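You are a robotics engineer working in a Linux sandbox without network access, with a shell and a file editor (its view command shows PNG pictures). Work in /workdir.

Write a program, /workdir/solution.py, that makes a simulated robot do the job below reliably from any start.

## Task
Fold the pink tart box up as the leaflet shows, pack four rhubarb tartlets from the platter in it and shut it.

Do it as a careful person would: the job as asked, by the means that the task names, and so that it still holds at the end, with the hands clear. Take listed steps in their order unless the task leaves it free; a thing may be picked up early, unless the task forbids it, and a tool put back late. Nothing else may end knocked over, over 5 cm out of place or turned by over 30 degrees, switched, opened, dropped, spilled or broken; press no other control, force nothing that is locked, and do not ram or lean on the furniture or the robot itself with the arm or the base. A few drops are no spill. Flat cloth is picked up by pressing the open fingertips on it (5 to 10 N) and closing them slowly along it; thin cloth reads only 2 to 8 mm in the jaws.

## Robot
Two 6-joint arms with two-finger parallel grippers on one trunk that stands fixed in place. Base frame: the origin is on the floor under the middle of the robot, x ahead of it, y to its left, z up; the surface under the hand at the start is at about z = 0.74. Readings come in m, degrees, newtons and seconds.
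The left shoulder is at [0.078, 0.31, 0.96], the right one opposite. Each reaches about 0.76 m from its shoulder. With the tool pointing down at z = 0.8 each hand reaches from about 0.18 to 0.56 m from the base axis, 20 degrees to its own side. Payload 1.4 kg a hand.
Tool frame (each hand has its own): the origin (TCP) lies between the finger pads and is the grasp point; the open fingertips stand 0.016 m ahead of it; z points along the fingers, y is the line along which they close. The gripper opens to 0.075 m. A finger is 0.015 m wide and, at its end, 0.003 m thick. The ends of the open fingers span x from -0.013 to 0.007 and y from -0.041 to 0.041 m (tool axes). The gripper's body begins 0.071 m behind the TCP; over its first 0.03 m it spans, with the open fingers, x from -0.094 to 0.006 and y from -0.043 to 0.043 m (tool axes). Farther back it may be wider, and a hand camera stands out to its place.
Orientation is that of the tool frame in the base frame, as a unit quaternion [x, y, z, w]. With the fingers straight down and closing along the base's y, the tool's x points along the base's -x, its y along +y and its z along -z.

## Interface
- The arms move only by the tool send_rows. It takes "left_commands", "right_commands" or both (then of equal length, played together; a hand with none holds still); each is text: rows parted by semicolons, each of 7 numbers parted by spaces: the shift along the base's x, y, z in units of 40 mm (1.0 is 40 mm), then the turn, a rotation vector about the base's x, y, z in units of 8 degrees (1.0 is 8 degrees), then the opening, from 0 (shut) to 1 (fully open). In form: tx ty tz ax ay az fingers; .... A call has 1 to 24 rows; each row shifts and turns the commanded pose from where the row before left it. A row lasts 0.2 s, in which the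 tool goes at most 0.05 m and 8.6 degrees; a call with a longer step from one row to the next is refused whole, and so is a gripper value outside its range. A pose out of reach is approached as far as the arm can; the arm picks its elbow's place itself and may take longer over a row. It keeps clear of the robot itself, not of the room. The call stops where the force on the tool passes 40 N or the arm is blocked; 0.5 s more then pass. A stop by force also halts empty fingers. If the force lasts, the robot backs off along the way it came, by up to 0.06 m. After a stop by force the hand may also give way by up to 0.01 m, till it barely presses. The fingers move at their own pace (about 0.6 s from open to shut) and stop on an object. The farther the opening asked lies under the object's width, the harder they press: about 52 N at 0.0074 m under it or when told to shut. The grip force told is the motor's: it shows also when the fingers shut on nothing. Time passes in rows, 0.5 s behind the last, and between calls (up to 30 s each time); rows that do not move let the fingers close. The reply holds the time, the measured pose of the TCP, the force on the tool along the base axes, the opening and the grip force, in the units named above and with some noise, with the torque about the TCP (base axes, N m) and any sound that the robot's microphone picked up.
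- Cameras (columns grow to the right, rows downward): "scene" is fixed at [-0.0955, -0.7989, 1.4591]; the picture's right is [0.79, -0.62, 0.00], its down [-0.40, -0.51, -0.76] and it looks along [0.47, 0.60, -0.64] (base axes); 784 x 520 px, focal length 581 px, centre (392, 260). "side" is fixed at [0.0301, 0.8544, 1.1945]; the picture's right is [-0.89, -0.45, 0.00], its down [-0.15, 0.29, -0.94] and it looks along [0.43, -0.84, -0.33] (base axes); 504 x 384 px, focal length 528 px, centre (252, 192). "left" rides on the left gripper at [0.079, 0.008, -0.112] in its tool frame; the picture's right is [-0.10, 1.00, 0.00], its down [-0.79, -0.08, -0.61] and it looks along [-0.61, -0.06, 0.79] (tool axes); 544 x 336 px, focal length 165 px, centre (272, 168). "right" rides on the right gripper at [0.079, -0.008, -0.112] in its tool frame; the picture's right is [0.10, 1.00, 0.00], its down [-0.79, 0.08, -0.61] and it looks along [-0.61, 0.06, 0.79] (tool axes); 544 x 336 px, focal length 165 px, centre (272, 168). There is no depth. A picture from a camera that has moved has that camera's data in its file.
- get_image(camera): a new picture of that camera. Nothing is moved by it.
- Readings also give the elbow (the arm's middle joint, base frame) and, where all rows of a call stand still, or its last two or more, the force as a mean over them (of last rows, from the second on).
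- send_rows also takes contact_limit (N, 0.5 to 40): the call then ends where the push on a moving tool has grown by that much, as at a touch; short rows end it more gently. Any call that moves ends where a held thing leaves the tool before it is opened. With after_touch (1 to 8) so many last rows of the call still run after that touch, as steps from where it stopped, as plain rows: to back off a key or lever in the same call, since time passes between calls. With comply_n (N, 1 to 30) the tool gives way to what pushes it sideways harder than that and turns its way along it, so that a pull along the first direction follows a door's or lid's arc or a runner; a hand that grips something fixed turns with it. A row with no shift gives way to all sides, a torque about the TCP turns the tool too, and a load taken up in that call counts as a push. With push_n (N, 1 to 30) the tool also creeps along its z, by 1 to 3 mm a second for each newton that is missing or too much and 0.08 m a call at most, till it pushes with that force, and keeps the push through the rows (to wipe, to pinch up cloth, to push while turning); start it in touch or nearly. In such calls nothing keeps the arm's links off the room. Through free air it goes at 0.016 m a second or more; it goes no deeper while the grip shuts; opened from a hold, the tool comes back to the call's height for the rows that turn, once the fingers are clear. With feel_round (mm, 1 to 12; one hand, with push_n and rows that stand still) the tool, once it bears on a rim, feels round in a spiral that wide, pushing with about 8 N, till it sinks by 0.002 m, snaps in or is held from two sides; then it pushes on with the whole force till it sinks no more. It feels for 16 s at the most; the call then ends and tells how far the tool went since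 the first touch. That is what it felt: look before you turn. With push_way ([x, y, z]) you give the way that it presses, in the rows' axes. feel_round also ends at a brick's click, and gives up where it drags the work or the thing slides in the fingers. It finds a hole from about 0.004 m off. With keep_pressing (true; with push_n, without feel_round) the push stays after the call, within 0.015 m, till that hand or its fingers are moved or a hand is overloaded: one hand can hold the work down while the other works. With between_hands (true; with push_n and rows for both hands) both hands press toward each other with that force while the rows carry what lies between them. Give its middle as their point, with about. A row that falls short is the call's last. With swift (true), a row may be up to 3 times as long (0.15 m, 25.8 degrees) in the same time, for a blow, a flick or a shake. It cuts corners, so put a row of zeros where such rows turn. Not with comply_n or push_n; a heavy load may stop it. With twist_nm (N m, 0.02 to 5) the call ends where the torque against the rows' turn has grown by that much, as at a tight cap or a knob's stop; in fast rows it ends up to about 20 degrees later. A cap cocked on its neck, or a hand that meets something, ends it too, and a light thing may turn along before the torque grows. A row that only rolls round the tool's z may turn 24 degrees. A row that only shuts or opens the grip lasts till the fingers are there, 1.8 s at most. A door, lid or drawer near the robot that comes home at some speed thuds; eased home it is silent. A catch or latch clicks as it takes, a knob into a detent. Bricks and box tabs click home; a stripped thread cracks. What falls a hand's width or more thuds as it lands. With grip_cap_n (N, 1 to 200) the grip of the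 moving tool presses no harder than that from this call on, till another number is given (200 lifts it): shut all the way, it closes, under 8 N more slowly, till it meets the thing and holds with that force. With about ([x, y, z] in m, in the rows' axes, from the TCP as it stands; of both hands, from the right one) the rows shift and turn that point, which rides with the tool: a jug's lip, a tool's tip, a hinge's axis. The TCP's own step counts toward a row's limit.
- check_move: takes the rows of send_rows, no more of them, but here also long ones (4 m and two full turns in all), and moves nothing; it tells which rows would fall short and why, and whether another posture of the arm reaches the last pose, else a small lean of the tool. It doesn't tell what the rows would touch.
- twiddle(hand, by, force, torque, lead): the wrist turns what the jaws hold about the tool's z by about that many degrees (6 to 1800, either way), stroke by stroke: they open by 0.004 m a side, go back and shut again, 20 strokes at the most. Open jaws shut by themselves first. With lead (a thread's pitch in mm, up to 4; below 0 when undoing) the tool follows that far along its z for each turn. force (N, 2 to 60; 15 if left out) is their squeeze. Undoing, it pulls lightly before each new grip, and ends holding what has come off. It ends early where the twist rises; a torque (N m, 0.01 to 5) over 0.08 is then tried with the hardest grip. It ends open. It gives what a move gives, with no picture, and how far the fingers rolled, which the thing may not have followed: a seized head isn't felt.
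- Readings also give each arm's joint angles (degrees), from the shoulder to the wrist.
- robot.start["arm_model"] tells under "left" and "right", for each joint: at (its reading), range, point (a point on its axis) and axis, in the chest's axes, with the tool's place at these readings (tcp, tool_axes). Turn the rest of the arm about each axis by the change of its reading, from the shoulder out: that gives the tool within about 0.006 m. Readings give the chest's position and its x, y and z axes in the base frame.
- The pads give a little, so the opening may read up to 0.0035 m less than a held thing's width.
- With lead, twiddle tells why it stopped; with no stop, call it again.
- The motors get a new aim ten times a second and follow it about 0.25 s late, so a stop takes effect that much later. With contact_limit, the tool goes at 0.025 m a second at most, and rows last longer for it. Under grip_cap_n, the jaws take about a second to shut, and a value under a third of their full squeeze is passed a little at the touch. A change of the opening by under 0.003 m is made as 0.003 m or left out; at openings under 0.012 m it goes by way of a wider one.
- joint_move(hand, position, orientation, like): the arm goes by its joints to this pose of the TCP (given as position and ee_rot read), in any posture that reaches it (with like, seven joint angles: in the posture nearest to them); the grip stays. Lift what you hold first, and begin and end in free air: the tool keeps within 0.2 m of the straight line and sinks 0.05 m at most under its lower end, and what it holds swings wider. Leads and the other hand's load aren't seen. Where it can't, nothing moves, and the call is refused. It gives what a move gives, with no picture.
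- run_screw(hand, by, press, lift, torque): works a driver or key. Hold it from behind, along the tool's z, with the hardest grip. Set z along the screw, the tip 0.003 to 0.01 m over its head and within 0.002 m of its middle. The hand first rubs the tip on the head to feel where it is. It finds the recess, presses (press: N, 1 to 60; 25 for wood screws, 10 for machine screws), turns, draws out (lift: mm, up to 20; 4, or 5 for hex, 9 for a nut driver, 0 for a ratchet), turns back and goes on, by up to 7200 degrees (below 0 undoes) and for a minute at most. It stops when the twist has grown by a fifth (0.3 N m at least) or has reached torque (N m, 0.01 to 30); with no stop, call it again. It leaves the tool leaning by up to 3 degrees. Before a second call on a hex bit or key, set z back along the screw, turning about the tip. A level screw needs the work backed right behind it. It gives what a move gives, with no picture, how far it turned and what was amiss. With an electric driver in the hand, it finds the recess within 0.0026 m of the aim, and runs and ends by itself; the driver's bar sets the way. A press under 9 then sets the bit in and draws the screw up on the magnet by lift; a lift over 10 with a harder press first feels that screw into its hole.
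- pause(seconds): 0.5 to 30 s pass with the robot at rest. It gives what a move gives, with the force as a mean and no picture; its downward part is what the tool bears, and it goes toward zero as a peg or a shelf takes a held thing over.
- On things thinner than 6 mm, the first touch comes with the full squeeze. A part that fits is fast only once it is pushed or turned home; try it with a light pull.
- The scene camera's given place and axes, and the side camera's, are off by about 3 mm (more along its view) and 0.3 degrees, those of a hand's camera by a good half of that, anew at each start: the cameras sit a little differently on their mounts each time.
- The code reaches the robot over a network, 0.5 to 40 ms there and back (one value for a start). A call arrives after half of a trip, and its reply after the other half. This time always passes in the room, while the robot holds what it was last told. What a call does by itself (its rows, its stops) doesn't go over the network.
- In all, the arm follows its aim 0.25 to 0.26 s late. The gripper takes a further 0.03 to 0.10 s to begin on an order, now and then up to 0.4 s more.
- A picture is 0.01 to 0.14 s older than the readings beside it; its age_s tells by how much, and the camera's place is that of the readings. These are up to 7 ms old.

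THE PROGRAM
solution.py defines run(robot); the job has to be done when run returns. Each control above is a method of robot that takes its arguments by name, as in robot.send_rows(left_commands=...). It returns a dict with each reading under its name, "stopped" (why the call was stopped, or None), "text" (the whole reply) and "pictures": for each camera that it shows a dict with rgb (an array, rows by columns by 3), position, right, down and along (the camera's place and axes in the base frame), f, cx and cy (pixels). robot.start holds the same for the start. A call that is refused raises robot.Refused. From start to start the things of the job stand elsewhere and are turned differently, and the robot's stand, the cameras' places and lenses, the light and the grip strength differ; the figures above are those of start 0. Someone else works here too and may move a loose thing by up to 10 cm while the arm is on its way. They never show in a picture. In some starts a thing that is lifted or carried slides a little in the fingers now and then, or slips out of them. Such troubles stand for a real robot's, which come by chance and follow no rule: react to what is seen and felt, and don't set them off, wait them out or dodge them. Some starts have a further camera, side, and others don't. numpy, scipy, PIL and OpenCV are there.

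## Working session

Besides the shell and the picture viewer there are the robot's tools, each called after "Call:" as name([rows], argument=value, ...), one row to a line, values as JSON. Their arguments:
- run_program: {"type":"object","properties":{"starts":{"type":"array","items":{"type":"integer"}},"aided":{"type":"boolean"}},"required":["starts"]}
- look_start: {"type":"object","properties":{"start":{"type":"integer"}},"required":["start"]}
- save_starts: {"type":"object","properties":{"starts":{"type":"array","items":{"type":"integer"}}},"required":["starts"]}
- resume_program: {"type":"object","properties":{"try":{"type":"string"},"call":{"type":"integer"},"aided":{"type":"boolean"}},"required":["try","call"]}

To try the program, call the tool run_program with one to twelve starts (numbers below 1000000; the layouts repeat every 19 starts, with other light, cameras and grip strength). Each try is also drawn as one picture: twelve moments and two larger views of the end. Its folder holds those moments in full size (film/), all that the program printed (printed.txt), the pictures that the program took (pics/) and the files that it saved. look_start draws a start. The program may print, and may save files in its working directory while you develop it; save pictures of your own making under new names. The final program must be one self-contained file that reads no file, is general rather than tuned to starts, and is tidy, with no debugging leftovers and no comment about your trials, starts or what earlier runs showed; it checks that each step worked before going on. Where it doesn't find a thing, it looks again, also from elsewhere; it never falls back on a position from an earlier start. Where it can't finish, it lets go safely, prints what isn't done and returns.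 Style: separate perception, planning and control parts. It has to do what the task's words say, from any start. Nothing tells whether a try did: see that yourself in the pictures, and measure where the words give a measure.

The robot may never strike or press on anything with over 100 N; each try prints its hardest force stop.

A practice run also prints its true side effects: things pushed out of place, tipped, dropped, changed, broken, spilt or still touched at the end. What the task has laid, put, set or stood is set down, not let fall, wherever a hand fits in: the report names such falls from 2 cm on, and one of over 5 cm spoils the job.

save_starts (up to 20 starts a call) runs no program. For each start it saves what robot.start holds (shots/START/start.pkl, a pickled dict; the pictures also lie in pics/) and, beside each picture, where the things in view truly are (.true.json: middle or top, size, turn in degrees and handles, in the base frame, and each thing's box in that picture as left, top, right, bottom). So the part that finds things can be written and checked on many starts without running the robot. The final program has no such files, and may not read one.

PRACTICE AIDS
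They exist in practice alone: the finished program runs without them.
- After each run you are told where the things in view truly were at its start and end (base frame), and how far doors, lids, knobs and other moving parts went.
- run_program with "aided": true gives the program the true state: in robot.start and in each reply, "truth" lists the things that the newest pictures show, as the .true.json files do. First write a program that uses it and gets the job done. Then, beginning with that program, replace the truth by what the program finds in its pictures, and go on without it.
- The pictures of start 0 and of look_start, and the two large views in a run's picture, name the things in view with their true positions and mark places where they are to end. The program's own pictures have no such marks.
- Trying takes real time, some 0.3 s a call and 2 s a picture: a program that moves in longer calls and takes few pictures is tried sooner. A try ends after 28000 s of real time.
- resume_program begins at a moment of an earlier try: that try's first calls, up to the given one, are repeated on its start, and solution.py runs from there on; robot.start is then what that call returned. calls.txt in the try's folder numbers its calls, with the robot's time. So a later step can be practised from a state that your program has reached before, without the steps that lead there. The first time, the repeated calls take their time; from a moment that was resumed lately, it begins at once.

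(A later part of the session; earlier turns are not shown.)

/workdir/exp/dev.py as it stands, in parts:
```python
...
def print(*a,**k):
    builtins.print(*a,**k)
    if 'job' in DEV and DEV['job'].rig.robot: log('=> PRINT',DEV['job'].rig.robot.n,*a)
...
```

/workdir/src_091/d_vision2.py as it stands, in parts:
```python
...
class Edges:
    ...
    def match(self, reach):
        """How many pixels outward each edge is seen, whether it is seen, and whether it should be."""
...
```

View /workdir/v/a.png

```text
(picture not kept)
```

```bash
cd /workdir && cat src/e_plan2.py
```

```text
BITE, GAPE = 0.024, 0.032
RAISED = 15  # degrees from which a finger gets under a panel
HALF_UP = 36  # degrees from which a fingertip can push the front wall upright
PINCH_PUSH, PIN_PUSH, FLATTEN_PUSH = 26, 24, 15


def has_handle(angles):
    """Whether a side wall stands by which the box can be slid."""
    return max(angles["near"], angles["far"]) >= RAISED


def hinge_grips(name, leans=(12, 24), places=(0, 0.025, -0.025)):
    """Tool rotations and hinge points from which a panel with a level hinge is worked."""
    panel = ROLL if name == "inner" else PANELS[name]
    return [Stroke(side, 0.3 * (lean / leans[-1]) ** 2 + 2 * abs(along),
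                   [n for n in NAMES if name in lineage(n)] + lineage(name), name=name, panel=panel,
                   rotation=turn_deg(panel.outward, lean) @ upright_tool(flip * panel.outward),
                   hinge=panel.pivot + along * np.abs(panel.axis))
            for side, flip, lean, along in itertools.product(
                SIDES, (1, -1), [0, *leans, *np.negative(leans)], places)]


def pinch_pose(stroke, tilt, width, inset):
    """The inner fingertip stands on the card, `inset` inside a panel's hinge."""
    panel = stroke.panel
    return tool_at(turn_deg(panel.axis, tilt) @ stroke.rotation,
                   stroke.hinge - inset * panel.outward + CARD / 2 * Z,
                   fingertip(stroke.rotation, width, -panel.outward))


def outer_pose(stroke, tilt, width, out, up=-CARD / 2):
    """The outer fingertip is `out` beyond a panel's hinge and `up` above it."""
    panel = stroke.panel
    return tool_at(turn_deg(panel.axis, tilt) @ stroke.rotation,
                   stroke.hinge + out * panel.outward + up * Z,
                   fingertip(stroke.rotation, width, panel.outward))


def span_poses(stroke, tips):
    """Tool poses and openings for pairs of inner and outer fingertip places (out, up)."""
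    inner, outer = np.swapaxes(tips, 0, 1)
    out, up = (outer - inner).T
    widths, tilts = np.hypot(out, up), np.degrees(np.arctan2(up, out))
    return np.array([outer_pose(stroke, *row) for row in np.c_[tilts, widths, outer]]), widths


def on_face(degrees, radius):
    """A point (out from the hinge, up) on the outer face of a panel."""
    return (radius * heading(degrees) + CARD / 2 * heading(degrees - 90))[:2]


def clasp_pose(stroke, degrees, bite=BITE, tilt=0.0):
    """Tool pose and opening with a raised panel's rim `bite` up the outer finger and the
    inner fingertip on its face."""
    panel, slant = stroke.panel, np.radians(degrees - tilt)
    rim = apply(about(stroke.hinge, panel.axis, degrees),
                stroke.hinge + panel.depth * panel.outward - CARD / 2 * Z)
    width = (bite * np.cos(slant) + CARD) / np.sin(slant)
    on_tool = fingertip(stroke.rotation, width, panel.outward) - bite * Z
    return tool_at(turn_deg(panel.axis, tilt) @ stroke.rotation, rim, on_tool), width


def face_pose(stroke, degrees):
    """The jaws hold a panel flat between them."""
    return clasp_pose(stroke, degrees, BITE, degrees - 90)[0]


def pinch_step(angles, name):
    """Pinch a flat panel up and clasp it. Less tilt has to do while no wall stands to slide the box by."""
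    strokes = []
    for less in (0,) if has_handle(angles) else (0, 7, 13):
        for stroke in hinge_grips(name):
            stroke.tilt, stroke.cost = (48 if name == "inner" else 36) - less, stroke.cost + less / 10
            down = outer_pose(stroke, -4, FULL_OPEN, stroke.panel.depth + 0.009)
            strokes.append(stroke.through(
                [shifted(down, 0.07 * Z), down, outer_pose(stroke, 0, 0.04, stroke.panel.depth),
                 pinch_pose(stroke, stroke.tilt, 0.05, 0), face_pose(stroke, 90)],
                [FULL_OPEN, FULL_OPEN, 0.04, 0.06, 0.03], [0, PINCH_PUSH, PINCH_PUSH, PINCH_PUSH, 0]))
    return Step(angles, strokes)


def crease_step(angles, name, degrees):
    """Clasp a raised panel and bend it past upright."""
    strokes = hinge_grips(name)
    for stroke in strokes:
        stroke.degrees, stroke.back = degrees, max(82, rest_angle(degrees) + 4)
        down, back = clasp_pose(stroke, 35)[0], face_pose(stroke, stroke.back)
        stroke.through([shifted(down, 0.07 * Z), down, face_pose(stroke, degrees), back, backed(back, 0.06)],
                       [FULL_OPEN, FULL_OPEN, 0, 0.03, 0.03])
    return Step(angles, strokes)


def flatten_step(angles, name, degrees):
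    """One fingertip holds the card down while the other lays a standing panel over on it."""
    strokes = hinge_grips(name)
    depth = PANELS[name].depth
    inner = np.array([-depth - 0.004, CARD / 2])
    outers = [inner + FULL_OPEN * heading(tilt)[:2] for tilt in (4, 12)]
    outers += [on_face(*point) for point in np.linspace((90, 0.55 * depth), (degrees, 0.7 * depth), 8)]
    for stroke in strokes:
        stroke.degrees = degrees
        stroke.way, stroke.widths = span_poses(stroke, [(inner, outer) for outer in outers])
        stroke.through([shifted(stroke.way[0], 0.07 * Z), *stroke.way[[0, 5, -1]]],
                       stroke.widths[[0, 0, 5, -1]], [0] + [FLATTEN_PUSH] * 3)
    return Step(angles, strokes)


def hold_strokes(name, degrees, places=(0, 0.05, -0.05)):
    """Take a standing panel by its faces."""
    strokes = hinge_grips(name, (20, 40), places)
    for stroke in strokes:
        grip, stroke.degrees = face_pose(stroke, degrees), degrees
        stroke.through([backed(grip, 0.06), grip], [GAPE, 0.01])
    return strokes


def pin_strokes(spots):
    """The shut fingertips hold card down on the table."""
    strokes = []
    for side, spot, yaw, lean in itertools.product(SIDES, spots, range(-90, 91, 30), (0, 25, 50)):
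        rotation = leaning(yaw, lean)
        down = tool_at(rotation, (*spot, CARD / 2), fingertip(rotation))
        strokes.append(Stroke(side, 0.004 * lean, kind="pin").through(
            [shifted(down, 0.075 * Z), down], 0, [0, PIN_PUSH]))
    return strokes


def ear_seat(wall, degrees, angles):
    """The spot on a back ear's upper edge on which a fingertip holds its side wall."""
    ear = f"{wall} back ear"
    return apply(panel_frames({wall: degrees, ear: angles[ear]})[ear], 0.13 * PANELS[wall].outward - 0.135 * Y)


def straddle_strokes(angles):
    """The open fingertips stand on both back ears, which keeps both side walls upright."""
    near, far = (ear_seat(wall, 92, angles) for wall in ("near", "far"))
    strokes = []
    for side, flip, lean in itertools.product(SIDES, (1, -1), (8, 16, 24)):
        rotation = turn_deg(X, lean) @ upright_tool(flip * unit((far - near) * (1, 1, 0)))
        down = tool_at(rotation, (near + far) / 2)
        strokes.append(Stroke(side, lean / 60, ["near back ear", "far back ear"], kind="straddle").through(
            [shifted(down, 0.06 * Z), down], FULL_OPEN, [0, 18]))
    return strokes


def ear_pose(stroke, degrees):
    return panel_frames({stroke.wall: stroke.upright, stroke.name: degrees})[stroke.name] @ stroke.grip


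def ear_step(angles, name):
    """Take an ear from above by its faces and twist it in."""
    ear, strokes = PANELS[name], []
    wall = PANELS[ear.parent]
    spot = wall.pivot + 0.03 * wall.outward + (EAR_Y + 0.04) * ear.outward
    locked = angles["front"] > 80
    for side, flip, upright, lean, degrees in itertools.product(
            SIDES, (1, -1), (89,) if locked else (86, 80), (0, 12, -12), (159,) if locked else (159, 146, 130)):
        rotation = np.array([np.cross(flip * Z, -wall.outward), flip * Z, -wall.outward]).T
        stroke = Stroke(side, abs(lean) / 60 + (159 - degrees) / 40, lineage(name), name=name,
                        wall=ear.parent, upright=upright, degrees=degrees,
                        grip=tool_at(turn_deg(Z, lean) @ rotation, spot, (-0.008, 0, TIP)))
        tools = [ear_pose(stroke, a) for a in np.linspace(max(angles[name], -12), degrees, 5)]
        strokes.append(stroke.through([backed(tools[0], 0.05), *tools, backed(tools[2], 0.06)], 0.03))
    other = "far" if ear.parent == "near" else "near"
    places = [0.055] + [0.12] * bool(angles[f"{other} front ear"] < 8)
    return Step(angles, strokes, tray_holds(angles) if locked else hold_strokes(other, angles[other] + 3, places)
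                + hold_strokes("inner", slope_of("inner", angles) + 3, (0, 0.06, -0.06)))


# Angles of the front wall and of the roll on it while the hand that holds the roll lifts both.
FRONT_LIFT = [(0, 68), (14, 70), (28, 64), (40, 54), (20, 60)]
# Ways of the outer fingertip (tilt, distance out from the hinge, height): from under the
# front wall till that stands, and from behind the half-raised wall till that stands.
FRONT_SHOVE = [(-45, 0.085, 0.08), (-45, 0.07, 0.007), (-45, 0.039, 0.008), (-45, 0.034, 0.02),
               (-45, 0.0, 0.04), (-45, 0.04, 0.04), (-45, 0.085, 0.08)]
FRONT_PUSH = [(-52, 0.09, 0.07), (-52, 0.038, 0.02), (-52, 0.002, 0.036)]
# The inner fingertip strokes the inner wall in and down, which draws the top strip over:
# its distance out from the hinge, its height, and the height of the outer fingertip.
FRONT_ROLL = [(-0.023, 0.072, 0.037), (-0.025, 0.06, 0.036), (-0.027, 0.049, 0.034),
              (-0.029, 0.033, 0.027), (-0.022, 0.015, 0.015), (-0.011, 0.009, 0.009)]


def lift_step(angles):
    """Lift the front wall by the inner wall and push it upright from below."""
    strokes, front = hinge_grips("inner", (15, 30), (0,)), PANELS["front"]
    for stroke in strokes:
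        lift = [about(front.pivot, front.axis, wall) @ face_pose(stroke, roll) for wall, roll in FRONT_LIFT]
        stroke.lift = np.array([backed(lift[0], 0.05), *lift, backed(lift[-1], 0.05)])
        stroke.panel, stroke.hinge = front, front.pivot
        stroke.shove = np.array([outer_pose(stroke, tilt, FULL_OPEN, *at) for tilt, *at in FRONT_SHOVE])
        stroke.through([*stroke.lift, *stroke.shove], 0.05)
    return Step(angles, strokes, pin_strokes([(0, -0.03)]))


def roll_step(angles):
    """Push the front wall upright, roll the inner wall in and press it home with the palm."""
    strokes = []
    for stroke in hinge_grips("front", (12, 20), (0.045, -0.045, 0.03, -0.03)):
        if stroke.rotation[0, 0] * stroke.hinge[0] < 0:
            continue
        stroke.shove = np.array([outer_pose(stroke, tilt, FULL_OPEN, *at) for tilt, *at in FRONT_PUSH])
        stroke.roll, stroke.widths = span_poses(stroke, [((out, up), on_face(90, height)) for out, up, height in FRONT_ROLL])
        upright = upright_tool(stroke.rotation[:, 1])
        stroke.seat = np.array([
            tool_at(upright @ turn_deg(Y, lean), stroke.hinge - 0.0035 * Y + height * Z, (-0.011, 0, TIP))
            for lean, height in ((10, 0.012), (18, 0.012), (25, 0.012))])
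        stroke.away = np.array([stroke.seat[1], backed(stroke.seat[0], 0.06)])
        stroke.touches += ["near front ear", "far front ear", "near", "far"]
        strokes.append(stroke.through([*stroke.shove, *stroke.roll, *stroke.seat, *stroke.away], 0.05))
    return Step(angles, strokes, straddle_strokes(angles))


# Degrees of the lid's way: at the first the back wall stands, at the second the hands change over.
LID_UP, LID_HANDED = 104, 150


def lid_angles(degrees):
    """The back wall rises first, then the lid goes over; 180 degrees is shut."""
    back = np.interp(degrees, (0, 25, LID_UP), (0, 25, 90))
    return {"back": back, "lid": degrees - back}


def lid_frame(degrees):
    return panel_frames(lid_angles(degrees))["lid"]


def tray_holds(angles):
    """Grips on the locked walls that leave the lid room to go past upright."""
    sides = [stroke for wall in ("near", "far") for stroke in hold_strokes(wall, 88, (0.05, 0.072))]
    fronts = hold_strokes("front", 90)
    for stroke in fronts:
        stroke.through([shifted(tool, -0.0035 * Y) for tool in stroke.tools], stroke.width).cost += 0.6
    return clear_of_card(sides + fronts, {**angles, **lid_angles(LID_UP + 10)}, 0.008)


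# Angles of the back wall and the lid while the hand on the flap lifts both.
BACK_LIFT = [(0, 0), (8, 8), (20, 12), (36, 12), (52, 12), (66, 12), (46, 6), (26, 0)]


def back_step(angles):
    """Lift the lid by its flap, which bends the back wall up."""
    strokes = hinge_grips("flap", (15, 30, 45), (0, -0.04))
    for stroke in strokes:
        grip = face_pose(stroke, angles["flap"] + 5)
        tools = [panel_frames({"back": back, "lid": lid})["lid"] @ grip for back, lid in BACK_LIFT]
        stroke.through([backed(tools[0], 0.06), *tools, backed(tools[-1], 0.06)], 0.04)
    return Step(angles, strokes, tray_holds(angles))


def lid_pose(stroke, degrees):
    """The shut fingers touch the outside of the lid, and slide toward its hinge as it goes down."""
    lid, over = lid_frame(degrees), np.interp(degrees, (LID_UP, LID_HANDED), (0, 1))
    lean = np.interp(degrees, (70, LID_HANDED), (stroke.lean, 35))
    rotation = leaning(stroke.yaw + 35 * over, lean) @ turn_deg(Z, stroke.roll)
    tool = tool_at(rotation, apply(lid, (0.03 * over - 0.056, 0.07 * over + 0.03 - FLAP_Y, -CARD / 2)))
    centres, radii = gripper_centres(inverse(lid) @ tool, 0.0), GRIPPER[:, 3]
    beside = np.maximum(PANELS["lid"].outside_by(centres), 0)
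    above = beside < radii
    depth = (centres[above, 2] + np.sqrt(radii[above] ** 2 - beside[above] ** 2)).max() + CARD / 2
    return shifted(tool, -depth * lid[:3, 2])


def lid_step(angles, degrees=LID_HANDED):
    """Push the back wall upright and the lid on over the box."""
    strokes, start = [], slope_of("lid", angles) - 3
    for yaw, lean, roll in itertools.product((-20, 0, 20, 40), (50, 60, 70), (70, 90)):
        stroke = Stroke("right", abs(yaw - 10) / 100 + abs(lean - 60) / 100, NAMES, yaw=yaw, lean=lean, roll=roll)
        tools = [lid_pose(stroke, a) for a in np.linspace(start, degrees, 8)]
        strokes.append(stroke.through([backed(tools[0], 0.06), *tools], 0.0))
    if degrees <= LID_UP:
        return Step(angles, strokes, tray_holds(angles))
    return Step(angles, strokes, clear_of_card(stop_strokes("left", -0.045, 1), {**angles, **lid_angles(degrees + 5)}))


def stop_strokes(side, x, end):
    """The shut fingertips stand against the front wall (end 1) or the back wall (end -1)."""
    strokes = []
    for yaw, lean, roll in itertools.product((45, 65, 90), (25, 40, 55), (0, 30, 60, 90)):
        tool = tool_at(leaning(-end * yaw, lean) @ turn_deg(Z, -end * roll), (x, end * END_Y, 0.033))
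        centres = gripper_centres(tool, 0.0)
        beyond = END_Y + CARD / 2 - (end * centres[:, 1] - GRIPPER[:, 3])[centres[:, 2] < WALL].min()
        tool = shifted(tool, end * beyond * Y)
        strokes.append(Stroke(side, abs(lean - 45) / 100, ["front", "back"], kind="stop").through(
            [shifted(tool, (0, end * 0.065, 0.04)), shifted(tool, end * 0.012 * Y), tool], 0.0))
    return strokes


# One fingertip keeps the lid down while the other folds the flap in behind the front wall:
# degrees of the lid's way and of the flap, and how far from its hinge the flap is touched.
TUCK = [(160, 52, 0.033), (160, 72, 0.032), (160, 90, 0.031), (161, 107, 0.03),
        (166, 107, 0.028), (171, 105, 0.023)]


def tuck_step(angles):
    """Tuck the flap in and press the lid shut."""
    def point(degrees, flap=0, beyond=-0.028):
        frame = panel_frames({**lid_angles(degrees), "flap": flap})["flap"]
        return apply(frame, (0, -FLAP_Y - beyond, -CARD / 2))[1:] - (END_Y, 0)

    def spanning(degrees, tilt, width):
        return point(degrees), point(degrees) + width * heading(tilt)[:2]

    tips = [spanning(LID_HANDED, -20, FULL_OPEN), spanning(160, -20, FULL_OPEN), spanning(160, -6, FULL_OPEN),
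            *[(point(at[0]), point(*at)) for at in TUCK],
            spanning(173, -20, 0.04), spanning(175, -11, 0.055), spanning(179, -11, 0.06),
            spanning(180, -15, 0.001)]
    strokes = [stroke for stroke in hinge_grips("front", (15, 30), (0, -0.025)) if stroke.side == "left"]
    for stroke in strokes:
        stroke.way, stroke.widths = span_poses(stroke, tips)
        stroke.touches = NAMES
        stroke.through([backed(stroke.way[0], 0.04), *stroke.way], [FULL_OPEN, *stroke.widths])
    return Step({**angles, **lid_angles(160)}, strokes, stop_strokes("right", 0, -1))


# Places of the tartlets on the floor of the box, the back row first.
SPOTS = np.array([(x, y - 0.002, CARD / 2) for y in (-0.035, 0.035) for x in (0.035, -0.035)])
ON_SPOT = 0.015
LEANS = (0, 12, 24, 34, 44)
TART_OPENING, CARRY_HEIGHT = 0.065, 0.068


def tart_step(angles, spot, others, opening, grasps):
    """Bring the pads to the rim of a tartlet on a spot (box frame), with some hands and leans."""
    strokes, frames = [], panel_frames(angles)
    for (side, lean), yaw in itertools.product(grasps, range(-180, 180, 15)):
        down = tool_at(leaning(yaw, lean), spot + 0.021 * Z, (-0.003, 0, 0.005))
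        centres = gripper_centres(down, opening)
        room = np.minimum(box_distance(centres, frames, NAMES[1:]), tart_distance(centres, others))
        room = (room - GRIPPER[:, 3]).min()
        if room > 0.002:
            stroke = Stroke(side, lean / 100 - 60 * min(room, 0.008), kind="pick", yaw=yaw, lean=lean,
                            grasp=(side, max(lean, 0)))
            strokes.append(stroke.through([shifted(down, (CARRY_HEIGHT - spot[2]) * Z), down], opening))
    return Step(angles, strokes)


def lookout_step(angles, spot, sides=SIDES):
    """Hold a hand's camera so that it sees a spot (box frame) past the fingers."""
    strokes = []
    for side, yaw, lean, distance in itertools.product(sides, range(-180, 180, 20), (0, 20, 40), (0.3, 0.4)):
        rotation = leaning(yaw, lean)
        tool = tool_at(rotation, spot - distance * leaning(yaw, lean + 15)[:, 2], camera_mount(side)[:3, 3])
        room = (box_distance(gripper_centres(tool, FULL_OPEN), panel_frames(angles)) - GRIPPER[:, 3]).min()
        if room > 0.05:
            strokes.append(Stroke(side, lean / 100 + 3 * distance).through([tool]))
    return Step(angles, strokes)
```

```bash
cd /workdir && sed -n 216,246p runs/091_start32/trace.txt | cut -c1-330; cat exp/dev.py
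```

```text
=> CK fold_ears 238 488
239 release r 95,24,53 d-12,-14,-26 w32.1 F3,1,-1 g0 b2,-3,0 F=71 
== 239 hold pin r0.0 360,-59,-17
240 travel l -211,418,222 d1,0,1 w32.1 F2,0,0 g0 b2,-3,0 
242 travel r -9,-45,55 d-9,-15,-22 w0.0 F2,1,0 g44 b-8,-4,1 
243 LOOK ri 86 e-1,0,1 top1+8 
244 press r -10,-43,1 d-10,-13,-8 w0.0 F-1,-3,13 g44 b0,-1,1 
248 press r -10,-43,1 d0,0,0 w0.0 F-2,-4,11 g44 b0,-1,1 
249 press r -10,-43,1 d-10,-13,2 w0.0 F-3,-6,20 g44 b1,0,1 
250 press r -16,-49,-6 d-6,-6,-7 w0.0 F0,-1,33 g44 b1,0,1 
== 250 lift_front inner l0.0 352,-60,-17
251 travel l 0,176,71 d0,3,-2 w40.0 F-3,1,1 g0 b1,0,1 
252 LOOK le 89 e2,-1,0 in61-10 top1+8 
253 seize l 0,155,27 d0,0,0 w40.0 F0,0,0 g0 b2,-1,0 
254 seize l 0,157,25 d0,2,-1 w2.1 F0,3,1 g58 b2,-1,0 in=65 
256 lift_fron l -1,149,36 d-2,4,-5 w2.0 F0,3,0 g58 b2,-1,0 in=70 top=4 fr=11 
257 lift_fron l -1,138,56 d-1,2,3 w2.0 F-3,4,-3 g58 b2,-1,0 in=56 fr=32 
258 lift_fron l -1,131,64 d-1,2,2 w2.0 F-3,4,-3 g58 b2,-1,0 in=50 fr=41 
260 lift_fron l 0,150,43 d0,4,-3 w2.0 F3,-1,0 g58 b2,-1,0 in=60 fr=17 
261 lift_fron l -2,155,91 d-2,0,-4 w32.1 F-1,0,-2 g0 b2,-1,0 
264 LOOK lescsi 78 e2,-3,0 in60-4 top3+5 
265 lift_fron l -1,134,34 d-1,-2,1 w74.8 F-1,1,1 g0 b3,-3,0 
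265 lift_fron l -1,134,34 d0,0,0 w74.8 F-1,1,1 g0 b3,-3,0 
266 lift_fron l -1,107,32 d-1,3,-2 w74.8 F3,0,-2 g0 b3,-3,0 
267 lift_fron l 0,100,47 d0,1,0 w74.9 F0,0,-3 g1 b3,-3,0 fr=34 
268 swing l -1,66,66 d-1,-1,0 w74.9 F1,4,-2 g1 b3,-3,0 fr=87 
270 lift_fron l 0,149,106 d0,-1,-1 w74.8 F1,0,-1 g0 b3,-3,0 fr=48 
273 LOOK lescsi 91 e2,-3,0 top3+6 NF92+4 
=> 273 lift_front inner l0.0 b3,-2,0 fr=48 F=71
274 let_off r -10,-46,0 d4,4,6 w0.0 F1,-1,18 g44 b3,-2,0 
275 let_off r -23,-58,55 d-8,-9,-14 w0.0 F0,-1,-2 g44 b2,-2,0 
import pickle, time, os
np.set_printoptions(precision=4,suppress=True,linewidth=200)
TN={'right side':'near','left side':'far','front wall':'front','wall top':'top','inner wall':'inner','back wall':'back','lid':'lid','lid flap':'flap',
    'right front ear':'near front ear','right back ear':'near back ear','left front ear':'far front ear','left back ear':'far back ear','right lid wing':'near wing','left lid wing':'far wing'}
SH={'near':'N','far':'F','front':'fr','top':'top','inner':'in','back':'bk','lid':'lid','flap':'flap','near front ear':'NF','near back ear':'NB','far front ear':'FF','far back ear':'FB','near wing':'NW','far wing':'FW'}
def truth_of(r):
    ang={}; box=None
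    for t in r.get('truth') or []:
        if t['name'][14:] in TN and 'now' in t: ang[TN[t['name'][14:]]]=t['now']
        if t['name']=='pink tart box': box=[*t['centre'],(t['yaw']%360)-180,t['tilt']]
    return box,ang
def short(ang): return ' '.join(f'{SH[k]}={ang[k]:.0f}' for k in SH if k in ang and abs(ang[k])>0.6)
class Spy:
    def __init__(s,robot,n=0): s._r=robot; s.start=robot.start; s.Refused=robot.Refused; s.n=n; s.last=robot.start; s.t=0
    def __getattr__(s,k):
        f=getattr(s._r,k)
        def g(**kw):
            s.n+=1; r=f(**kw); s.last=r; s.t=r.get('time_s',s.t)
            for t in r.get('truth') or []:
                if t['name'] in('platter','rhubarb tartlet'):
                    old=DEV.setdefault(t['name'],[]); c=np.array(t['centre'])
                    if all(length(c-o)>.012 for o in old) and c[2]<.775: old.append(c); log('   T',s.n,t['name'][:4],I(c*1e3),'tilt',t.get('tilt'))
            for kk,v in r.items():
                if not kk.startswith(('left_','right_','chest','left joints','right joints')) and kk not in('text','time_s','truth','pictures','taken','stops so far') and not kk.startswith('stopped in') and v and (DEV.get(kk)!=v or not kk.startswith('hardest')) and not DEV.update({kk:v}): log('   !',s.n,kk[:30],str(v).replace('stopped in ','')[:200])
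            return r
        return g
def checkpoint(rig,name,extra=None):
    r=rig.robot; rig.robot=None; rep=rig.reply; rig.reply=None
    pickle.dump((r.n,flat((rig,extra),{})),open(name+'.ck','wb')); rig.robot=r; rig.reply=rep
    log('=> CK',name,r.n,round(r.t))
def flat(o,seen):
    if isinstance(o,dict): return {k:flat(v,seen) for k,v in o.items()}
    if type(o) in (list,tuple): return type(o)(flat(v,seen) for v in o)
    if hasattr(o,'__dict__') and type(o).__name__ in globals():
        if id(o) in seen: return {'__ref':id(o)}
        seen[id(o)]=1
        return {'__cls':type(o).__name__,'__id':id(o),'d':flat(o.__dict__,seen)}
    return o
def unflat(o,seen):
    if isinstance(o,dict):
        if '__ref' in o: return seen[o['__ref']]
        if '__cls' in o:
            x=object.__new__(globals()[o['__cls']]); seen[o['__id']]=x; x.__dict__.update(unflat(o['d'],seen)); return x
        return {k:unflat(v,seen) for k,v in o.items()}
    if type(o) in (list,tuple): return type(o)(unflat(v,seen) for v in o)
    return o
def restore(robot,path):
    n,f=pickle.load(open(path,'rb')); rig,extra=unflat(f,{})
    if robot: rig.robot=Spy(robot,n); rig.reply=robot.start; rig.heard=''
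    return rig,extra
_picture=Rig.picture
def snap(rig,name,data=None):
    p=_picture(rig,name,data)
    if data is None:
        r=rig.robot.last; p.file=f'p{rig.robot.n:04d}_{name}.pk'; p.truth=truth_of(r); DEV['pics'].append(p); del DEV['pics'][:-4]
        pickle.dump((name,r['pictures'][name],p.joints,p.widths,p.truth,flat(rig.tracker,{})),open(p.file,'wb'))
    return p
Rig.picture=snap
_look=Eyes.look; _fit=Eyes.fit
def _fit2(eyes,ps):
    q=_fit(eyes,ps); DEV['fits'].append(q); return q
Eyes.fit=_fit2
def errors(tr,ps):
    b=None; a={}
    for p in ps: b=p.truth[0] or b; a.update(p.truth[1])
    e=np.zeros(3) if not b else np.r_[(np.array(b[:2])-tr['place'][:2])*1e3,b[3]-np.degrees(tr['place'][2])]
    return b,a,e,{k:tr.angles[k]-v for k,v in a.items()}
def _look2(eyes,*names):
    rig=eyes.rig; tr=rig.tracker; DEV['pics']=[]; DEV['fits']=[]
    try: _look(eyes,*names)
    finally:
        b,a,e,d=errors(tr,DEV['pics'])
        log(rig.robot.n,'LOOK',''.join(n[:2] for n in names),I(np.array(DEV['fits'])*100),'e'+I(e),' '.join(f'{SH[k]}{a[k]:.0f}{v:+.0f}' for k,v in d.items() if abs(v)>3.5), '' if b else short(tr.angles))
        if DEV.get('fix'):
            for k,v in d.items():
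                if abs(v)>DEV['fix']: tr.expect_crease(k,a[k],1); log('   FIXED',k)
Eyes.look=_look2
def begin_job(robot):
    DEV['job']=Job(Spy(robot)); return DEV['job']
DEV={'seen':{},'shown':{},'pics':[],'fits':[]}
def log(*a):
    with open('trace.txt','a') as f: builtins.print(*a,file=f)
I=lambda v:','.join(str(round(x)) for x in v)
def changes(rig,key,tol=1.5):
    b,a=truth_of(rig.robot.last); old=DEV[key]; ch={k:v for k,v in a.items() if abs(v-old.get(k,0))>tol}; old.update(ch)
    db='' if not b else I(np.r_[apply(inverse(rig.tracker.box),np.array(b[:3]))[:2]*1e3,b[3]-np.degrees(rig.tracker['place'][2])])+(f' tilt{b[4]}' if b[4]>1 else '')
    return ' '.join([f'b{db}']+[f'{SH[k]}={v:.0f}' for k,v in ch.items()])
import sys
def _traced(name):
    f=getattr(Rig,name)
    def g(rig,h,*a,**k):
        r=f(rig,h,*a,**k); fr=sys._getframe(1)
        if not isinstance(fr.f_locals.get('self'),Rig):
            B=inverse(rig.tracker.box); T=B@h.pose
            log(rig.robot.n,fr.f_code.co_name[:9],h.side[0],I(apply(T,(-.0035,0,TIP))*1e3),'d'+I((apply(T,TIPS)-apply(B@h.target,TIPS))*1e3),f"w{h.width*1e3:.1f} F{I(rig.reply[h.side+'_ft_force'])} g{rig.reply[h.side+'_grasp_force']:.0f}",changes(rig,'seen'),'FAIL' if r is False and name!='insist' else '')
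            if fr.f_code.co_name in DEV.get('film',()): snap(rig,DEV.get('cam') or h.side)
        return r
    setattr(Rig,name,g)
for _n in ('glide','follow','grip','send','settle','insist','anchor'): _traced(_n)
def _told(cls,name):
    f=getattr(cls,name)
    def g(m,*a,**k):
        s=next((x for x in a if isinstance(x,Stroke)),None)
        tag=name+(f" {getattr(s,'name',s.kind)} {s.side[0]}{s.cost:.1f}" if s else '')
        if name in DEV.get('ck',()): DEV['job'].args=a; ck(DEV['job'],name+str(m.rig.robot.n))
        log('==',m.rig.robot.n,tag,I(m.tracker['place']*(1e3,1e3,57.3)))
        try: return f(m,*a,**k)
        finally:
            if name!='hold': log('=>',m.rig.robot.n,tag,changes(m.rig,'shown',2.5))
    setattr(cls,name,g)
for _n in ('move_box','hold'): _told(Moves,_n)
for _n in ('raise_panel','crease','flatten','fold_ear','lift_front','roll_in','lift_back','raise_back','shut_lid','tuck'): _told(Folds,_n)
_told(Packing,'pack')
def _staged(name):
    f=getattr(Job,name)
    def g(job,*a):
        f(job,*a)
        if not a: ck(job,name)
    setattr(Job,name,g)
STAGES=['survey','fold_sides','fold_ears','fold_front','fold_lid','fold_back','pack','shut']
for _n in STAGES: _staged(_n)
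import builtins
def print(*a,**k):
    builtins.print(*a,**k)
    if 'job' in DEV and DEV['job'].rig.robot: log('=> PRINT',DEV['job'].rig.robot.n,*a)
def finish(job,first='survey',last='shut'):
    try:
        for n in STAGES[STAGES.index(first):STAGES.index(last)+1]: getattr(job,n)()
        print('DONE',last)
    except Unfinished as e: print('UNFINISHED',e)
    if last=='shut': job.leave()
def ck(job,name):
    job.planner.random=None; checkpoint(job.rig,name,job); job.planner.random=np.random.default_rng(0)
def back(robot,path):
    rig,job=restore(robot,'/workdir/runs/'+path+'.ck'); job.planner.random=np.random.default_rng(0); DEV['job']=job; return job
```

```bash
cd /workdir; awk 'NR>=120 && NR<=218' runs/091_start32/trace.txt | grep -E ' r |^==|!' | cut -c1-220
```

```text
== 136 move_box 331,-86,-11
138 travel r 82,-10,69 d-10,-10,-18 w32.1 F-2,-1,-1 g0 b2,-3,0 
140 seize r 83,-9,16 d-8,-9,-10 w31.9 F-4,0,4 g0 b2,-3,0 F=36 
141 seize r 84,-8,9 d-7,-8,-17 w0.0 F-2,-1,1 g44 b2,-3,0 F=55 
142 withdraw r 82,-10,1 d-2,-2,-8 w0.0 F3,3,4 g44 b2,-3,0 
143 let_go r 83,-19,54 d-13,-10,-24 w32.1 F0,0,-1 g0 b11,-3,-1 
148 travel r -1,-12,141 d-10,-11,-20 w74.8 F2,1,0 g0 b2,-3,0 
== 152 move_box 340,-88,-12
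153 travel r 82,-19,67 d-10,-12,-19 w74.8 F-2,-1,2 g0 b2,-3,0 
155 clasp r 95,1,5 d-11,-12,-16 w74.8 F-1,-1,4 g0 b3,-2,0 
156 clasp r 77,0,6 d-10,-14,-24 w2.0 F3,1,-1 g58 b-7,-3,0 F=90 
157 move_box r 116,75,4 d-7,-14,-1 w2.0 F-3,-6,10 g58 b36,46,16 
158 let_go r 86,-6,50 d-12,-7,-21 w32.1 F1,1,-1 g0 b0,10,0 F=71 
== 161 hold inner l0.0 367,-57,5
== 166 fold_ear near back ear r0.0 367,-59,5
168 travel r -105,-132,62 d-13,-8,-18 w40.0 F1,0,-1 g0 b3,-3,0 
170 fold_ear r -109,-132,9 d-16,-8,-21 w40.0 F0,-2,2 g0 b-1,-3,1 NB=-2 N=76 
171 fold_ear r -93,-133,12 d-5,-10,-18 w2.0 F-2,1,0 g58 b-4,-4,0 NB=0 in=67 fr=-2 N=84 
173 fold_ear r -76,-52,15 d0,3,-16 w2.1 F2,3,1 g58 b-4,-6,0 NB=157 
175 fold_ear r -50,-85,18 d4,-2,-15 w2.1 F3,2,1 g58 b-5,-7,0 NB=99 
176 let_go r -72,-90,82 d-13,-7,-20 w32.1 F0,-1,-2 g0 b-5,-7,0 NB=92 N=78 
== 179 fold_ear far back ear r0.0 367,-63,4
180 travel r 81,-141,62 d-12,-8,-18 w40.0 F-2,-1,1 g0 b1,-3,0 
182 fold_ear r 85,-142,11 d-14,-9,-19 w40.0 F-1,0,2 g0 b2,-4,-1 
183 fold_ear r 85,-141,9 d-4,-8,-21 w2.0 F6,0,-1 g58 b2,-4,-1 F=88 
185 fold_ear r 39,-57,13 d-35,-11,-18 w3.1 F-3,-4,1 g58 b-10,-5,-5 FB=138 F=82 fr=0 
187 fold_ear r 25,-89,16 d-19,-8,-17 w2.0 F1,1,0 g58 b-5,-8,-4 FB=96 
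188 let_go r 35,-88,81 d-15,-7,-22 w32.1 F0,0,-1 g0 b-3,-8,-3 FB=80 F=68 
== 192 hold near r0.4 361,-66,2
193 travel r -113,25,62 d-14,-11,-19 w32.1 F3,1,-2 g0 b1,-4,0 
195 seize r -106,65,16 d-12,-10,-19 w32.1 F-1,-2,1 g0 b1,-7,0 N=76 
196 seize r -103,68,19 d-9,-6,-17 w2.1 F0,-2,1 g57 b-9,-4,0 N=81 
197 hold r -102,69,18 d-10,-6,-17 w2.0 F-2,0,3 g58 b-9,-4,0 
== 197 fold_ear far front ear l0.0 361,-63,2
210 release r -102,28,64 d-13,-9,-17 w32.1 F0,2,-2 g0 b1,-4,0 N=78 
== 210 move_box 352,-63,3
211 travel r -100,-343,202 d-11,-8,-20 w32.1 F0,0,-1 g0 b1,-4,0 
== 220 hold far r0.4 362,-62,-17
222 travel r 99,23,61 d-9,-13,-18 w32.1 F-2,-2,1 g0 b3,-2,0 
224 seize r 90,63,18 d-9,-11,-17 w32.1 F-2,-1,1 g0 b7,-7,0 
225 seize r 91,66,18 d-7,-9,-16 w2.1 F-2,-2,1 g58 b6,-5,0 F=75 
226 hold r 91,65,17 d-5,-10,-17 w2.0 F4,1,2 g58 b6,-5,0 
== 226 fold_ear near front ear l0.0 359,-56,-17
239 release r 95,24,53 d-12,-14,-26 w32.1 F3,1,-1 g0 b2,-3,0 F=71 
== 239 hold pin r0.0 360,-59,-17
```

```bash
cd /workdir && sed -n 76,122p runs/091_start32/trace.txt | grep -E ' r |^==|!' | cut -c1-260; grep -nE '^ *(96|97|98|99|100|101) ' runs/091_start32/calls.txt | cut -c1-900
```

```text
88 raise_pan r 109,-20,68 d0,0,-5 w75.0 F0,0,-2 g0 b-8,-6,2 F=27 
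== 91 crease far r0.1 352,-55,-10
92 travel r 109,-14,76 d0,0,0 w75.0 F-3,-3,0 g0 b3,-3,0 
94 clasp r 104,-18,3 d-5,-2,0 w75.0 F0,-1,6 g0 b3,-2,0 
95 clasp r 81,-20,24 d-5,-4,-10 w2.8 F4,1,0 g11 b-5,-5,0 tilt3 F=85 
96 check_gri r 81,-20,24 d-6,-4,-10 w2.7 F4,1,0 g15 b-5,-5,0 tilt3 
97 bend r 59,-22,10 d-8,-7,-10 w2.7 F-1,-1,6 g16 b-14,-6,1 F=133 
   ! 98 right hand out of reach, appro row 1 (row 1: the arm can't take that pose from this posture; short by 0.0 m and 4.0 degrees)
98 check_gri r 61,-21,12 d0,0,0 w9.5 F1,-1,1 g1 b-19,-5,1 F=122 FAIL
100 bend r 76,-24,12 d-14,-9,-16 w2.0 F-3,2,6 g58 b-10,-7,-1 F=83 
101 let_go r 100,-32,73 d-12,-12,-23 w32.1 F0,1,-2 g0 b4,2,-1 F=71 
== 104 raise_panel inner l0.1 334,-60,-10
105 travel r 0,-357,203 d-9,-10,-18 w32.1 F2,-2,1 g0 b1,-3,-1 
== 122 crease inner l0.0 334,-79,-11
96:96 169.3 s send_rows
97:97 172.1 s send_rows
98:98 173.8 s send_rows
99:99 177.9 s pause
100:100 181.2 s send_rows
101:101 183.3 s send_rows
```

```bash
cd /workdir && grep -h -A2 "out of reach" runs/08[5-9]*/trace.txt runs/09*/trace.txt | cut -c1-250 | head -60; echo; for f in runs/09*/trace.txt; do python3 - $f <<'E'
import sys,re
out=[]
for l in open(sys.argv[1]):
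    m=re.match(r'(\d+) travel (\w) \S+ d(-?\d+),(-?\d+),(-?\d+)',l)
    if m:
        d=sum(int(m[k])**2 for k in (3,4,5))**.5
        if d>9: out.append(f'{m[1]}{m[2]}:{d:.0f}')
print(sys.argv[1][5:17],len(out),out[:12])
E
done
```

```text
   ! 391 right hand out of reach, appro row 17 (row 17: the arm would meet the robot's body; short by 0.01 m and 1.0 degrees)
391 push_lid r -54,-140,188 d0,0,0 w0.0 F0,-3,1 g40 b3,-3,-1 lid=8 bk=72 FAIL
   ! 392 right hand out of reach, appro row 1 (row 1: the arm would meet the robot's body; short by 0.015 m and 4.0 degrees)
392 push_lid r -54,-140,187 d0,0,0 w0.0 F0,-3,0 g40 b3,-3,-1 FAIL
=> 392 raise_back grip r0.3 b3,-3,-1 lid=8 bk=72
--
   ! 455 right hand out of reach, appro row 22 (row 22: the arm would meet the robot's body; short by 0.008 m and 0.0 degrees)
455 push_lid r -53,-109,191 d0,0,0 w0.0 F0,-3,1 g36 b7,2,0 lid=8 bk=81 FAIL
   ! 456 right hand out of reach, appro row 1 (row 1: the arm would meet the robot's body; short by 0.014 m and 2.0 degrees)
456 push_lid r -53,-109,191 d0,0,0 w0.0 F0,-2,1 g36 b7,2,0 FAIL
=> 456 raise_back grip r0.4 b7,2,0 lid=8 bk=81
--
   ! 460 right hand out of reach, appro row 1 (row 1: the arm would meet the robot's body; short by 0.004 m and 5.0 degrees)
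460 travel r -53,-108,191 d0,0,0 w75.0 F0,-2,-1 g0 b28,131,-13 tilt2 bk=51 FAIL
=> PRINT 460 looking again: the right arm was stopped
--
   ! 466 right hand out of reach, appro row 1 (row 1: the arm would meet the robot's body; short by 0.003 m and 2.0 degrees)
466 withdraw r -25,-245,190 d0,0,0 w75.0 F0,-2,1 g0 b2,5,0 tilt2 FAIL
   ! 467 right hand out of reach, appro row 2 (row 2: the arm would meet the robot's body; short by 0.009 m and 2.0 degrees)
467 let_go r -25,-245,190 d0,0,0 w75.0 F0,-2,0 g0 b2,5,0 tilt2 FAIL
468 travel r 5,-312,216 d-4,2,-5 w75.0 F-3,0,-1 g0 b2,7,0 tilt3 bk=26 
--
   ! 327 right hand out of reach, appro row 1 (row 1: the arm can't take that pose from this posture; short by 0.0 m and 3.0 degrees)
327 check_gri r -79,-228,18 d0,0,0 w9.6 F-1,0,0 g2 b6,-2,1 NW=80 FAIL
329 bend r -85,-228,15 d0,0,-1 w2.6 F-1,-1,12 g16 b4,-3,0 
--
   ! 73 right hand out of reach, appro row 1 (row 1: the arm can't take that pose from this posture; short by 0.0 m and 4.0 degrees)
73 check_gri r 69,-27,18 d0,0,0 w9.5 F1,0,2 g1 b0,1,1 F=126 FAIL
75 bend r 84,-24,21 d-5,1,-6 w2.3 F-2,2,14 g50 b0,2,1 F=86 
--
   ! 98 right hand out of reach, appro row 1 (row 1: the arm can't take that pose from this posture; short by 0.0 m and 4.0 degrees)
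98 check_gri r 61,-21,12 d0,0,0 w9.5 F1,-1,1 g1 b-19,-5,1 F=122 FAIL
100 bend r 76,-24,12 d-14,-9,-16 w2.0 F-3,2,6 g58 b-10,-7,-1 F=83 
--
   ! 222 left hand out of reach, approa row 7 (row 7: the arm would meet the other arm; short by 0.004 m and 4.0 degrees)
222 fold_ear l 49,64,36 d0,0,0 w1.9 F4,-1,3 g54 b-3,-1,0 FF=123 FAIL
   ! 223 left hand out of reach, approa row 1 (row 1: the arm would meet the other arm; short by 0.02 m and 4.0 degrees)
223 let_go l 49,65,36 d0,0,0 w32.0 F2,-1,1 g0 b-3,-1,0 FF=106 F=79 FAIL
226 LOOK lescsi 86 e1,-3,0 top-0+6 in57-6 
--
   ! 386 left hand out of reach, approa row 3 (row 3: the arm would meet the other arm; short by 0.018 m and 2.0 degrees)
386 let_go l 50,64,24 d0,0,0 w32.0 F1,-2,-2 g0 b-1,-1,1 FAIL
387 withdraw r -104,67,26 d1,0,0 w1.9 F-2,-2,3 g59 b-1,-1,1 
--
   ! 413 left hand out of reach, approa row 6 (row 6: the arm would meet the other arm; short by 0.008 m and 6.0 degrees)
413 fold_ear l 42,76,32 d0,0,0 w0.0 F-4,3,0 g45 b-3,1,2 FF=-1 F=67 FAIL
=> 414 fold_ear far front ear l0.9 b-3,1,2 N=68 F=67
--
   ! 416 left hand out of reach, approa row 3 (row 3: the arm would meet the other arm; short by 0.012 m and 1.0 degrees)
416 let_go l 30,86,26 d0,0,0 w32.0 F-2,1,0 g0 b-3,1,2 FAIL
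417 withdraw r -105,69,26 d0,0,0 w1.9 F-2,-1,1 g60 b-3,1,2 
--
   ! 187 right hand out of reach, appro row 10 (row 10: the arm would meet the other arm; short by 0.004 m and 8.0 degrees)
187 fold_ear r -59,107,36 d0,0,0 w2.1 F0,-2,2 g55 b-5,-2,0 NF=62 FAIL
190 fold_ear r -56,83,36 d1,0,0 w2.1 F-1,-2,6 g54 b-5,-1,0 NF=102 N=80 

090_start20/ 2 ['122r:12', '264l:10']
090_start21/ 0 []
090_start23/ 1 ['407l:10']
090_start24/ 1 ['337r:10']
090_start25/ 1 ['493l:11']
090_start27/ 5 ['10r:10', '284l:11', '414r:15', '428r:13', '465r:10']
090_start28/ 1 ['260l:14']
090_start29/ 2 ['10r:12', '15l:12']
090_start31/ 2 ['15l:10', '293l:9']
090_start36/ 3 ['272l:11', '284l:12', '574r:10']
091_start30/ 1 ['15l:9']
091_start32/ 33 ['105r:22', '138r:23', '148r:25', '153r:25', '168r:24', '180r:23', '193r:26', '211r:24', '222r:24', '242r:28', '276r:21', '282r:29']
091_start33/ 0 []
091_start34/ 3 ['10r:11', '215l:10', '286l:11']
091_start35/ 3 ['316l:11', '407l:9', '446l:10']
091_start37/ 1 ['260l:10']
091_start38/ 3 ['15l:10', '403r:10', '443r:11']
091_start41/ 18 ['197r:12', '239r:12', '279l:10', '280r:17', '292r:25', '332r:16', '343r:22', '383r:16', '389r:15', '398r:9', '400l:11', '405r:16']
091_start45/ 2 ['15l:10', '356l:9']
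091_start48/ 4 ['311l:11', '339l:12', '543l:10', '578l:10']
091_start50/ 0 []
091_start55/ 0 []
```

```bash
cd /workdir && grep -E 'travel r|!|anchor|PRINT' runs/091_start41/trace.txt | cut -c1-230 | head -60
```

```text
2 travel r 281,-403,222 d1,0,0 w74.9 F2,0,0 g0 b438,-90,-18 
7 travel r 5,0,160 d-5,0,-1 w74.9 F-3,-1,-1 g0 b-4,-6,0 
10 travel r -11,-3,155 d-3,3,-6 w74.9 F3,1,0 g0 b-4,-8,0 
13 travel r -56,-350,221 d1,4,0 w74.9 F2,-2,1 g0 b-3,-8,0 
21 travel r -109,3,71 d-1,-2,-1 w74.9 F0,0,2 g0 b-3,-7,0 
38 travel r -109,14,78 d0,-1,0 w74.9 F2,2,-1 g0 b0,-7,0 
51 travel r 110,5,75 d1,0,1 w74.9 F-6,-1,0 g0 b0,-8,0 
67 travel r 108,-16,67 d-1,-2,-8 w74.6 F0,0,-1 g0 b-2,-8,0 
79 travel r -34,-345,224 d2,-1,2 w32.0 F3,0,0 g0 b-3,-8,0 
97 travel r -17,168,76 d-2,0,-1 w74.9 F-3,-4,0 g0 b-4,-8,1 
109 travel r -45,-277,223 d2,-2,2 w32.0 F2,-1,2 g0 b-5,-9,1 
115 travel r -90,-135,82 d1,-1,2 w40.0 F2,0,1 g0 b-6,-8,0 
127 travel r 90,-134,78 d-2,-1,-1 w40.0 F-2,0,1 g0 b-3,-8,0 
141 travel r -94,-1,86 d-1,-1,0 w32.0 F3,2,-1 g0 b-4,-8,0 
150 travel r -152,-171,223 d-2,-1,1 w32.0 F0,0,-1 g0 b-7,-7,0 
156 travel r 89,132,80 d-2,-1,0 w40.0 F-4,-2,0 g0 b-8,-3,1 NF=2 
169 travel r -94,0,88 d-1,0,2 w32.0 F2,1,0 g0 b-6,-7,0 
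183 travel r -104,123,77 d-4,0,-2 w40.0 F0,-2,0 g0 b-4,1,1 
   ! 187 right hand out of reach, appro row 10 (row 10: the arm would meet the other arm; short by 0.004 m and 8.0 degrees)
197 travel r -10,-28,69 d-10,2,-7 w0.0 F-4,-1,0 g41 b-7,-4,0 
233 travel r -221,-170,218 d-5,1,-4 w0.0 F2,0,1 g42 b-6,-4,0 
239 travel r -10,-85,95 d-10,1,-7 w74.6 F-3,0,0 g0 b-10,-2,0 N=92 
=> PRINT 271 locking the front wall: the tabs have not clicked
280 travel r -1,6,151 d-8,12,-9 w74.6 F0,-1,-1 g0 b-5,-4,0 
285 travel r -237,-135,218 d-6,1,-4 w74.6 F3,0,0 g0 b-5,-5,0 
292 travel r -17,-73,91 d-17,15,-11 w74.6 F-4,1,1 g0 b-5,-3,0 
=> PRINT 323 locking the front wall: the tabs have not clicked
332 travel r -3,6,155 d-10,12,-5 w74.6 F3,1,0 g0 b-4,-3,0 
337 travel r -238,-141,219 d-7,4,-3 w74.6 F3,-1,1 g0 b-4,-4,0 
343 travel r -17,-77,95 d-17,13,-6 w74.6 F-4,0,1 g0 b-5,-4,-1 
=> PRINT 374 locking the front wall: the tabs have not clicked
383 travel r -5,4,154 d-11,10,-6 w74.6 F4,0,0 g0 b-3,-5,0 
389 travel r -104,7,82 d-12,7,-5 w31.7 F3,1,0 g0 b-3,-6,0 
398 travel r -228,-153,222 d-9,-1,0 w32.0 F0,1,-2 g0 b-3,-4,0 
405 travel r -8,-82,93 d-9,9,-9 w74.9 F-4,1,0 g0 b-5,-4,0 
=> PRINT 426 locking the front wall: the inner wall has not gone down
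437 travel r -5,4,156 d-12,10,-4 w74.9 F3,0,0 g0 b-3,-5,1 
443 travel r -105,6,82 d-12,6,-4 w32.5 F3,0,-1 g0 b-3,-5,1 
452 travel r -168,-168,223 d-9,-1,1 w32.0 F0,1,-2 g0 b-3,-4,0 
459 travel r -14,-84,91 d-14,8,-11 w74.9 F0,1,1 g0 b-6,-3,0 
   ! 475 stopped row 9 (left hand): the held thing left the tool; the commanded pose is now the measured one
   ! 480 stopped row 8 (left hand): the force on the tool passed its limit at 64 N (the readings are from after the stop); the commanded pose is now the measured one
   ! 488 heard click, click
502 travel r 12,-105,112 d0,0,0 w74.9 F0,-1,1 g0 b1,-2,0 
503 travel r -54,-87,83 d-1,8,2 w40.0 F2,-1,1 g0 b1,-2,0 
515 travel r -129,-179,227 d2,-1,6 w32.0 F0,-1,0 g0 b-4,-5,0 
521 travel r 45,-91,80 d0,8,-1 w40.0 F-3,-1,0 g0 b0,-1,0 
533 travel r -96,-228,74 d-2,0,3 w74.6 F4,-1,0 g0 b-3,-5,0 
551 travel r -92,-225,68 d5,3,0 w74.9 F-3,2,0 g0 b-4,-5,0 
562 travel r 99,-225,74 d5,8,2 w74.9 F-5,0,0 g0 b-3,-5,0 
=> PRINT 574 folding the far wing panel: the jaws are empty
582 travel r 7,-6,163 d0,0,2 w74.6 F4,0,0 g0 b-3,-4,0 
587 travel r 95,-229,73 d1,-1,2 w74.6 F-6,2,0 g0 b-3,-4,0 
602 travel r 93,-202,66 d-4,1,-2 w74.6 F4,0,0 g0 b-2,-4,0 
613 travel r -3,-329,69 d-3,-2,-2 w74.9 F4,-2,0 g0 b-2,-5,0 
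629 travel r 1,-327,67 d1,2,-2 w74.9 F4,-2,-1 g0 b-2,-4,0 
640 travel r 92,1,85 d-1,1,-1 w32.0 F3,1,-1 g0 b-2,-4,0 
649 travel r -76,-228,74 d0,0,-1 w74.9 F3,0,-1 g0 b-1,-4,0 
662 travel r -74,-233,77 d1,1,2 w74.9 F1,-1,0 g0 b-2,-3,0 
676 travel r 74,-229,74 d-2,-1,0 w74.6 F-3,0,0 g0 b-2,-3,-1 
```

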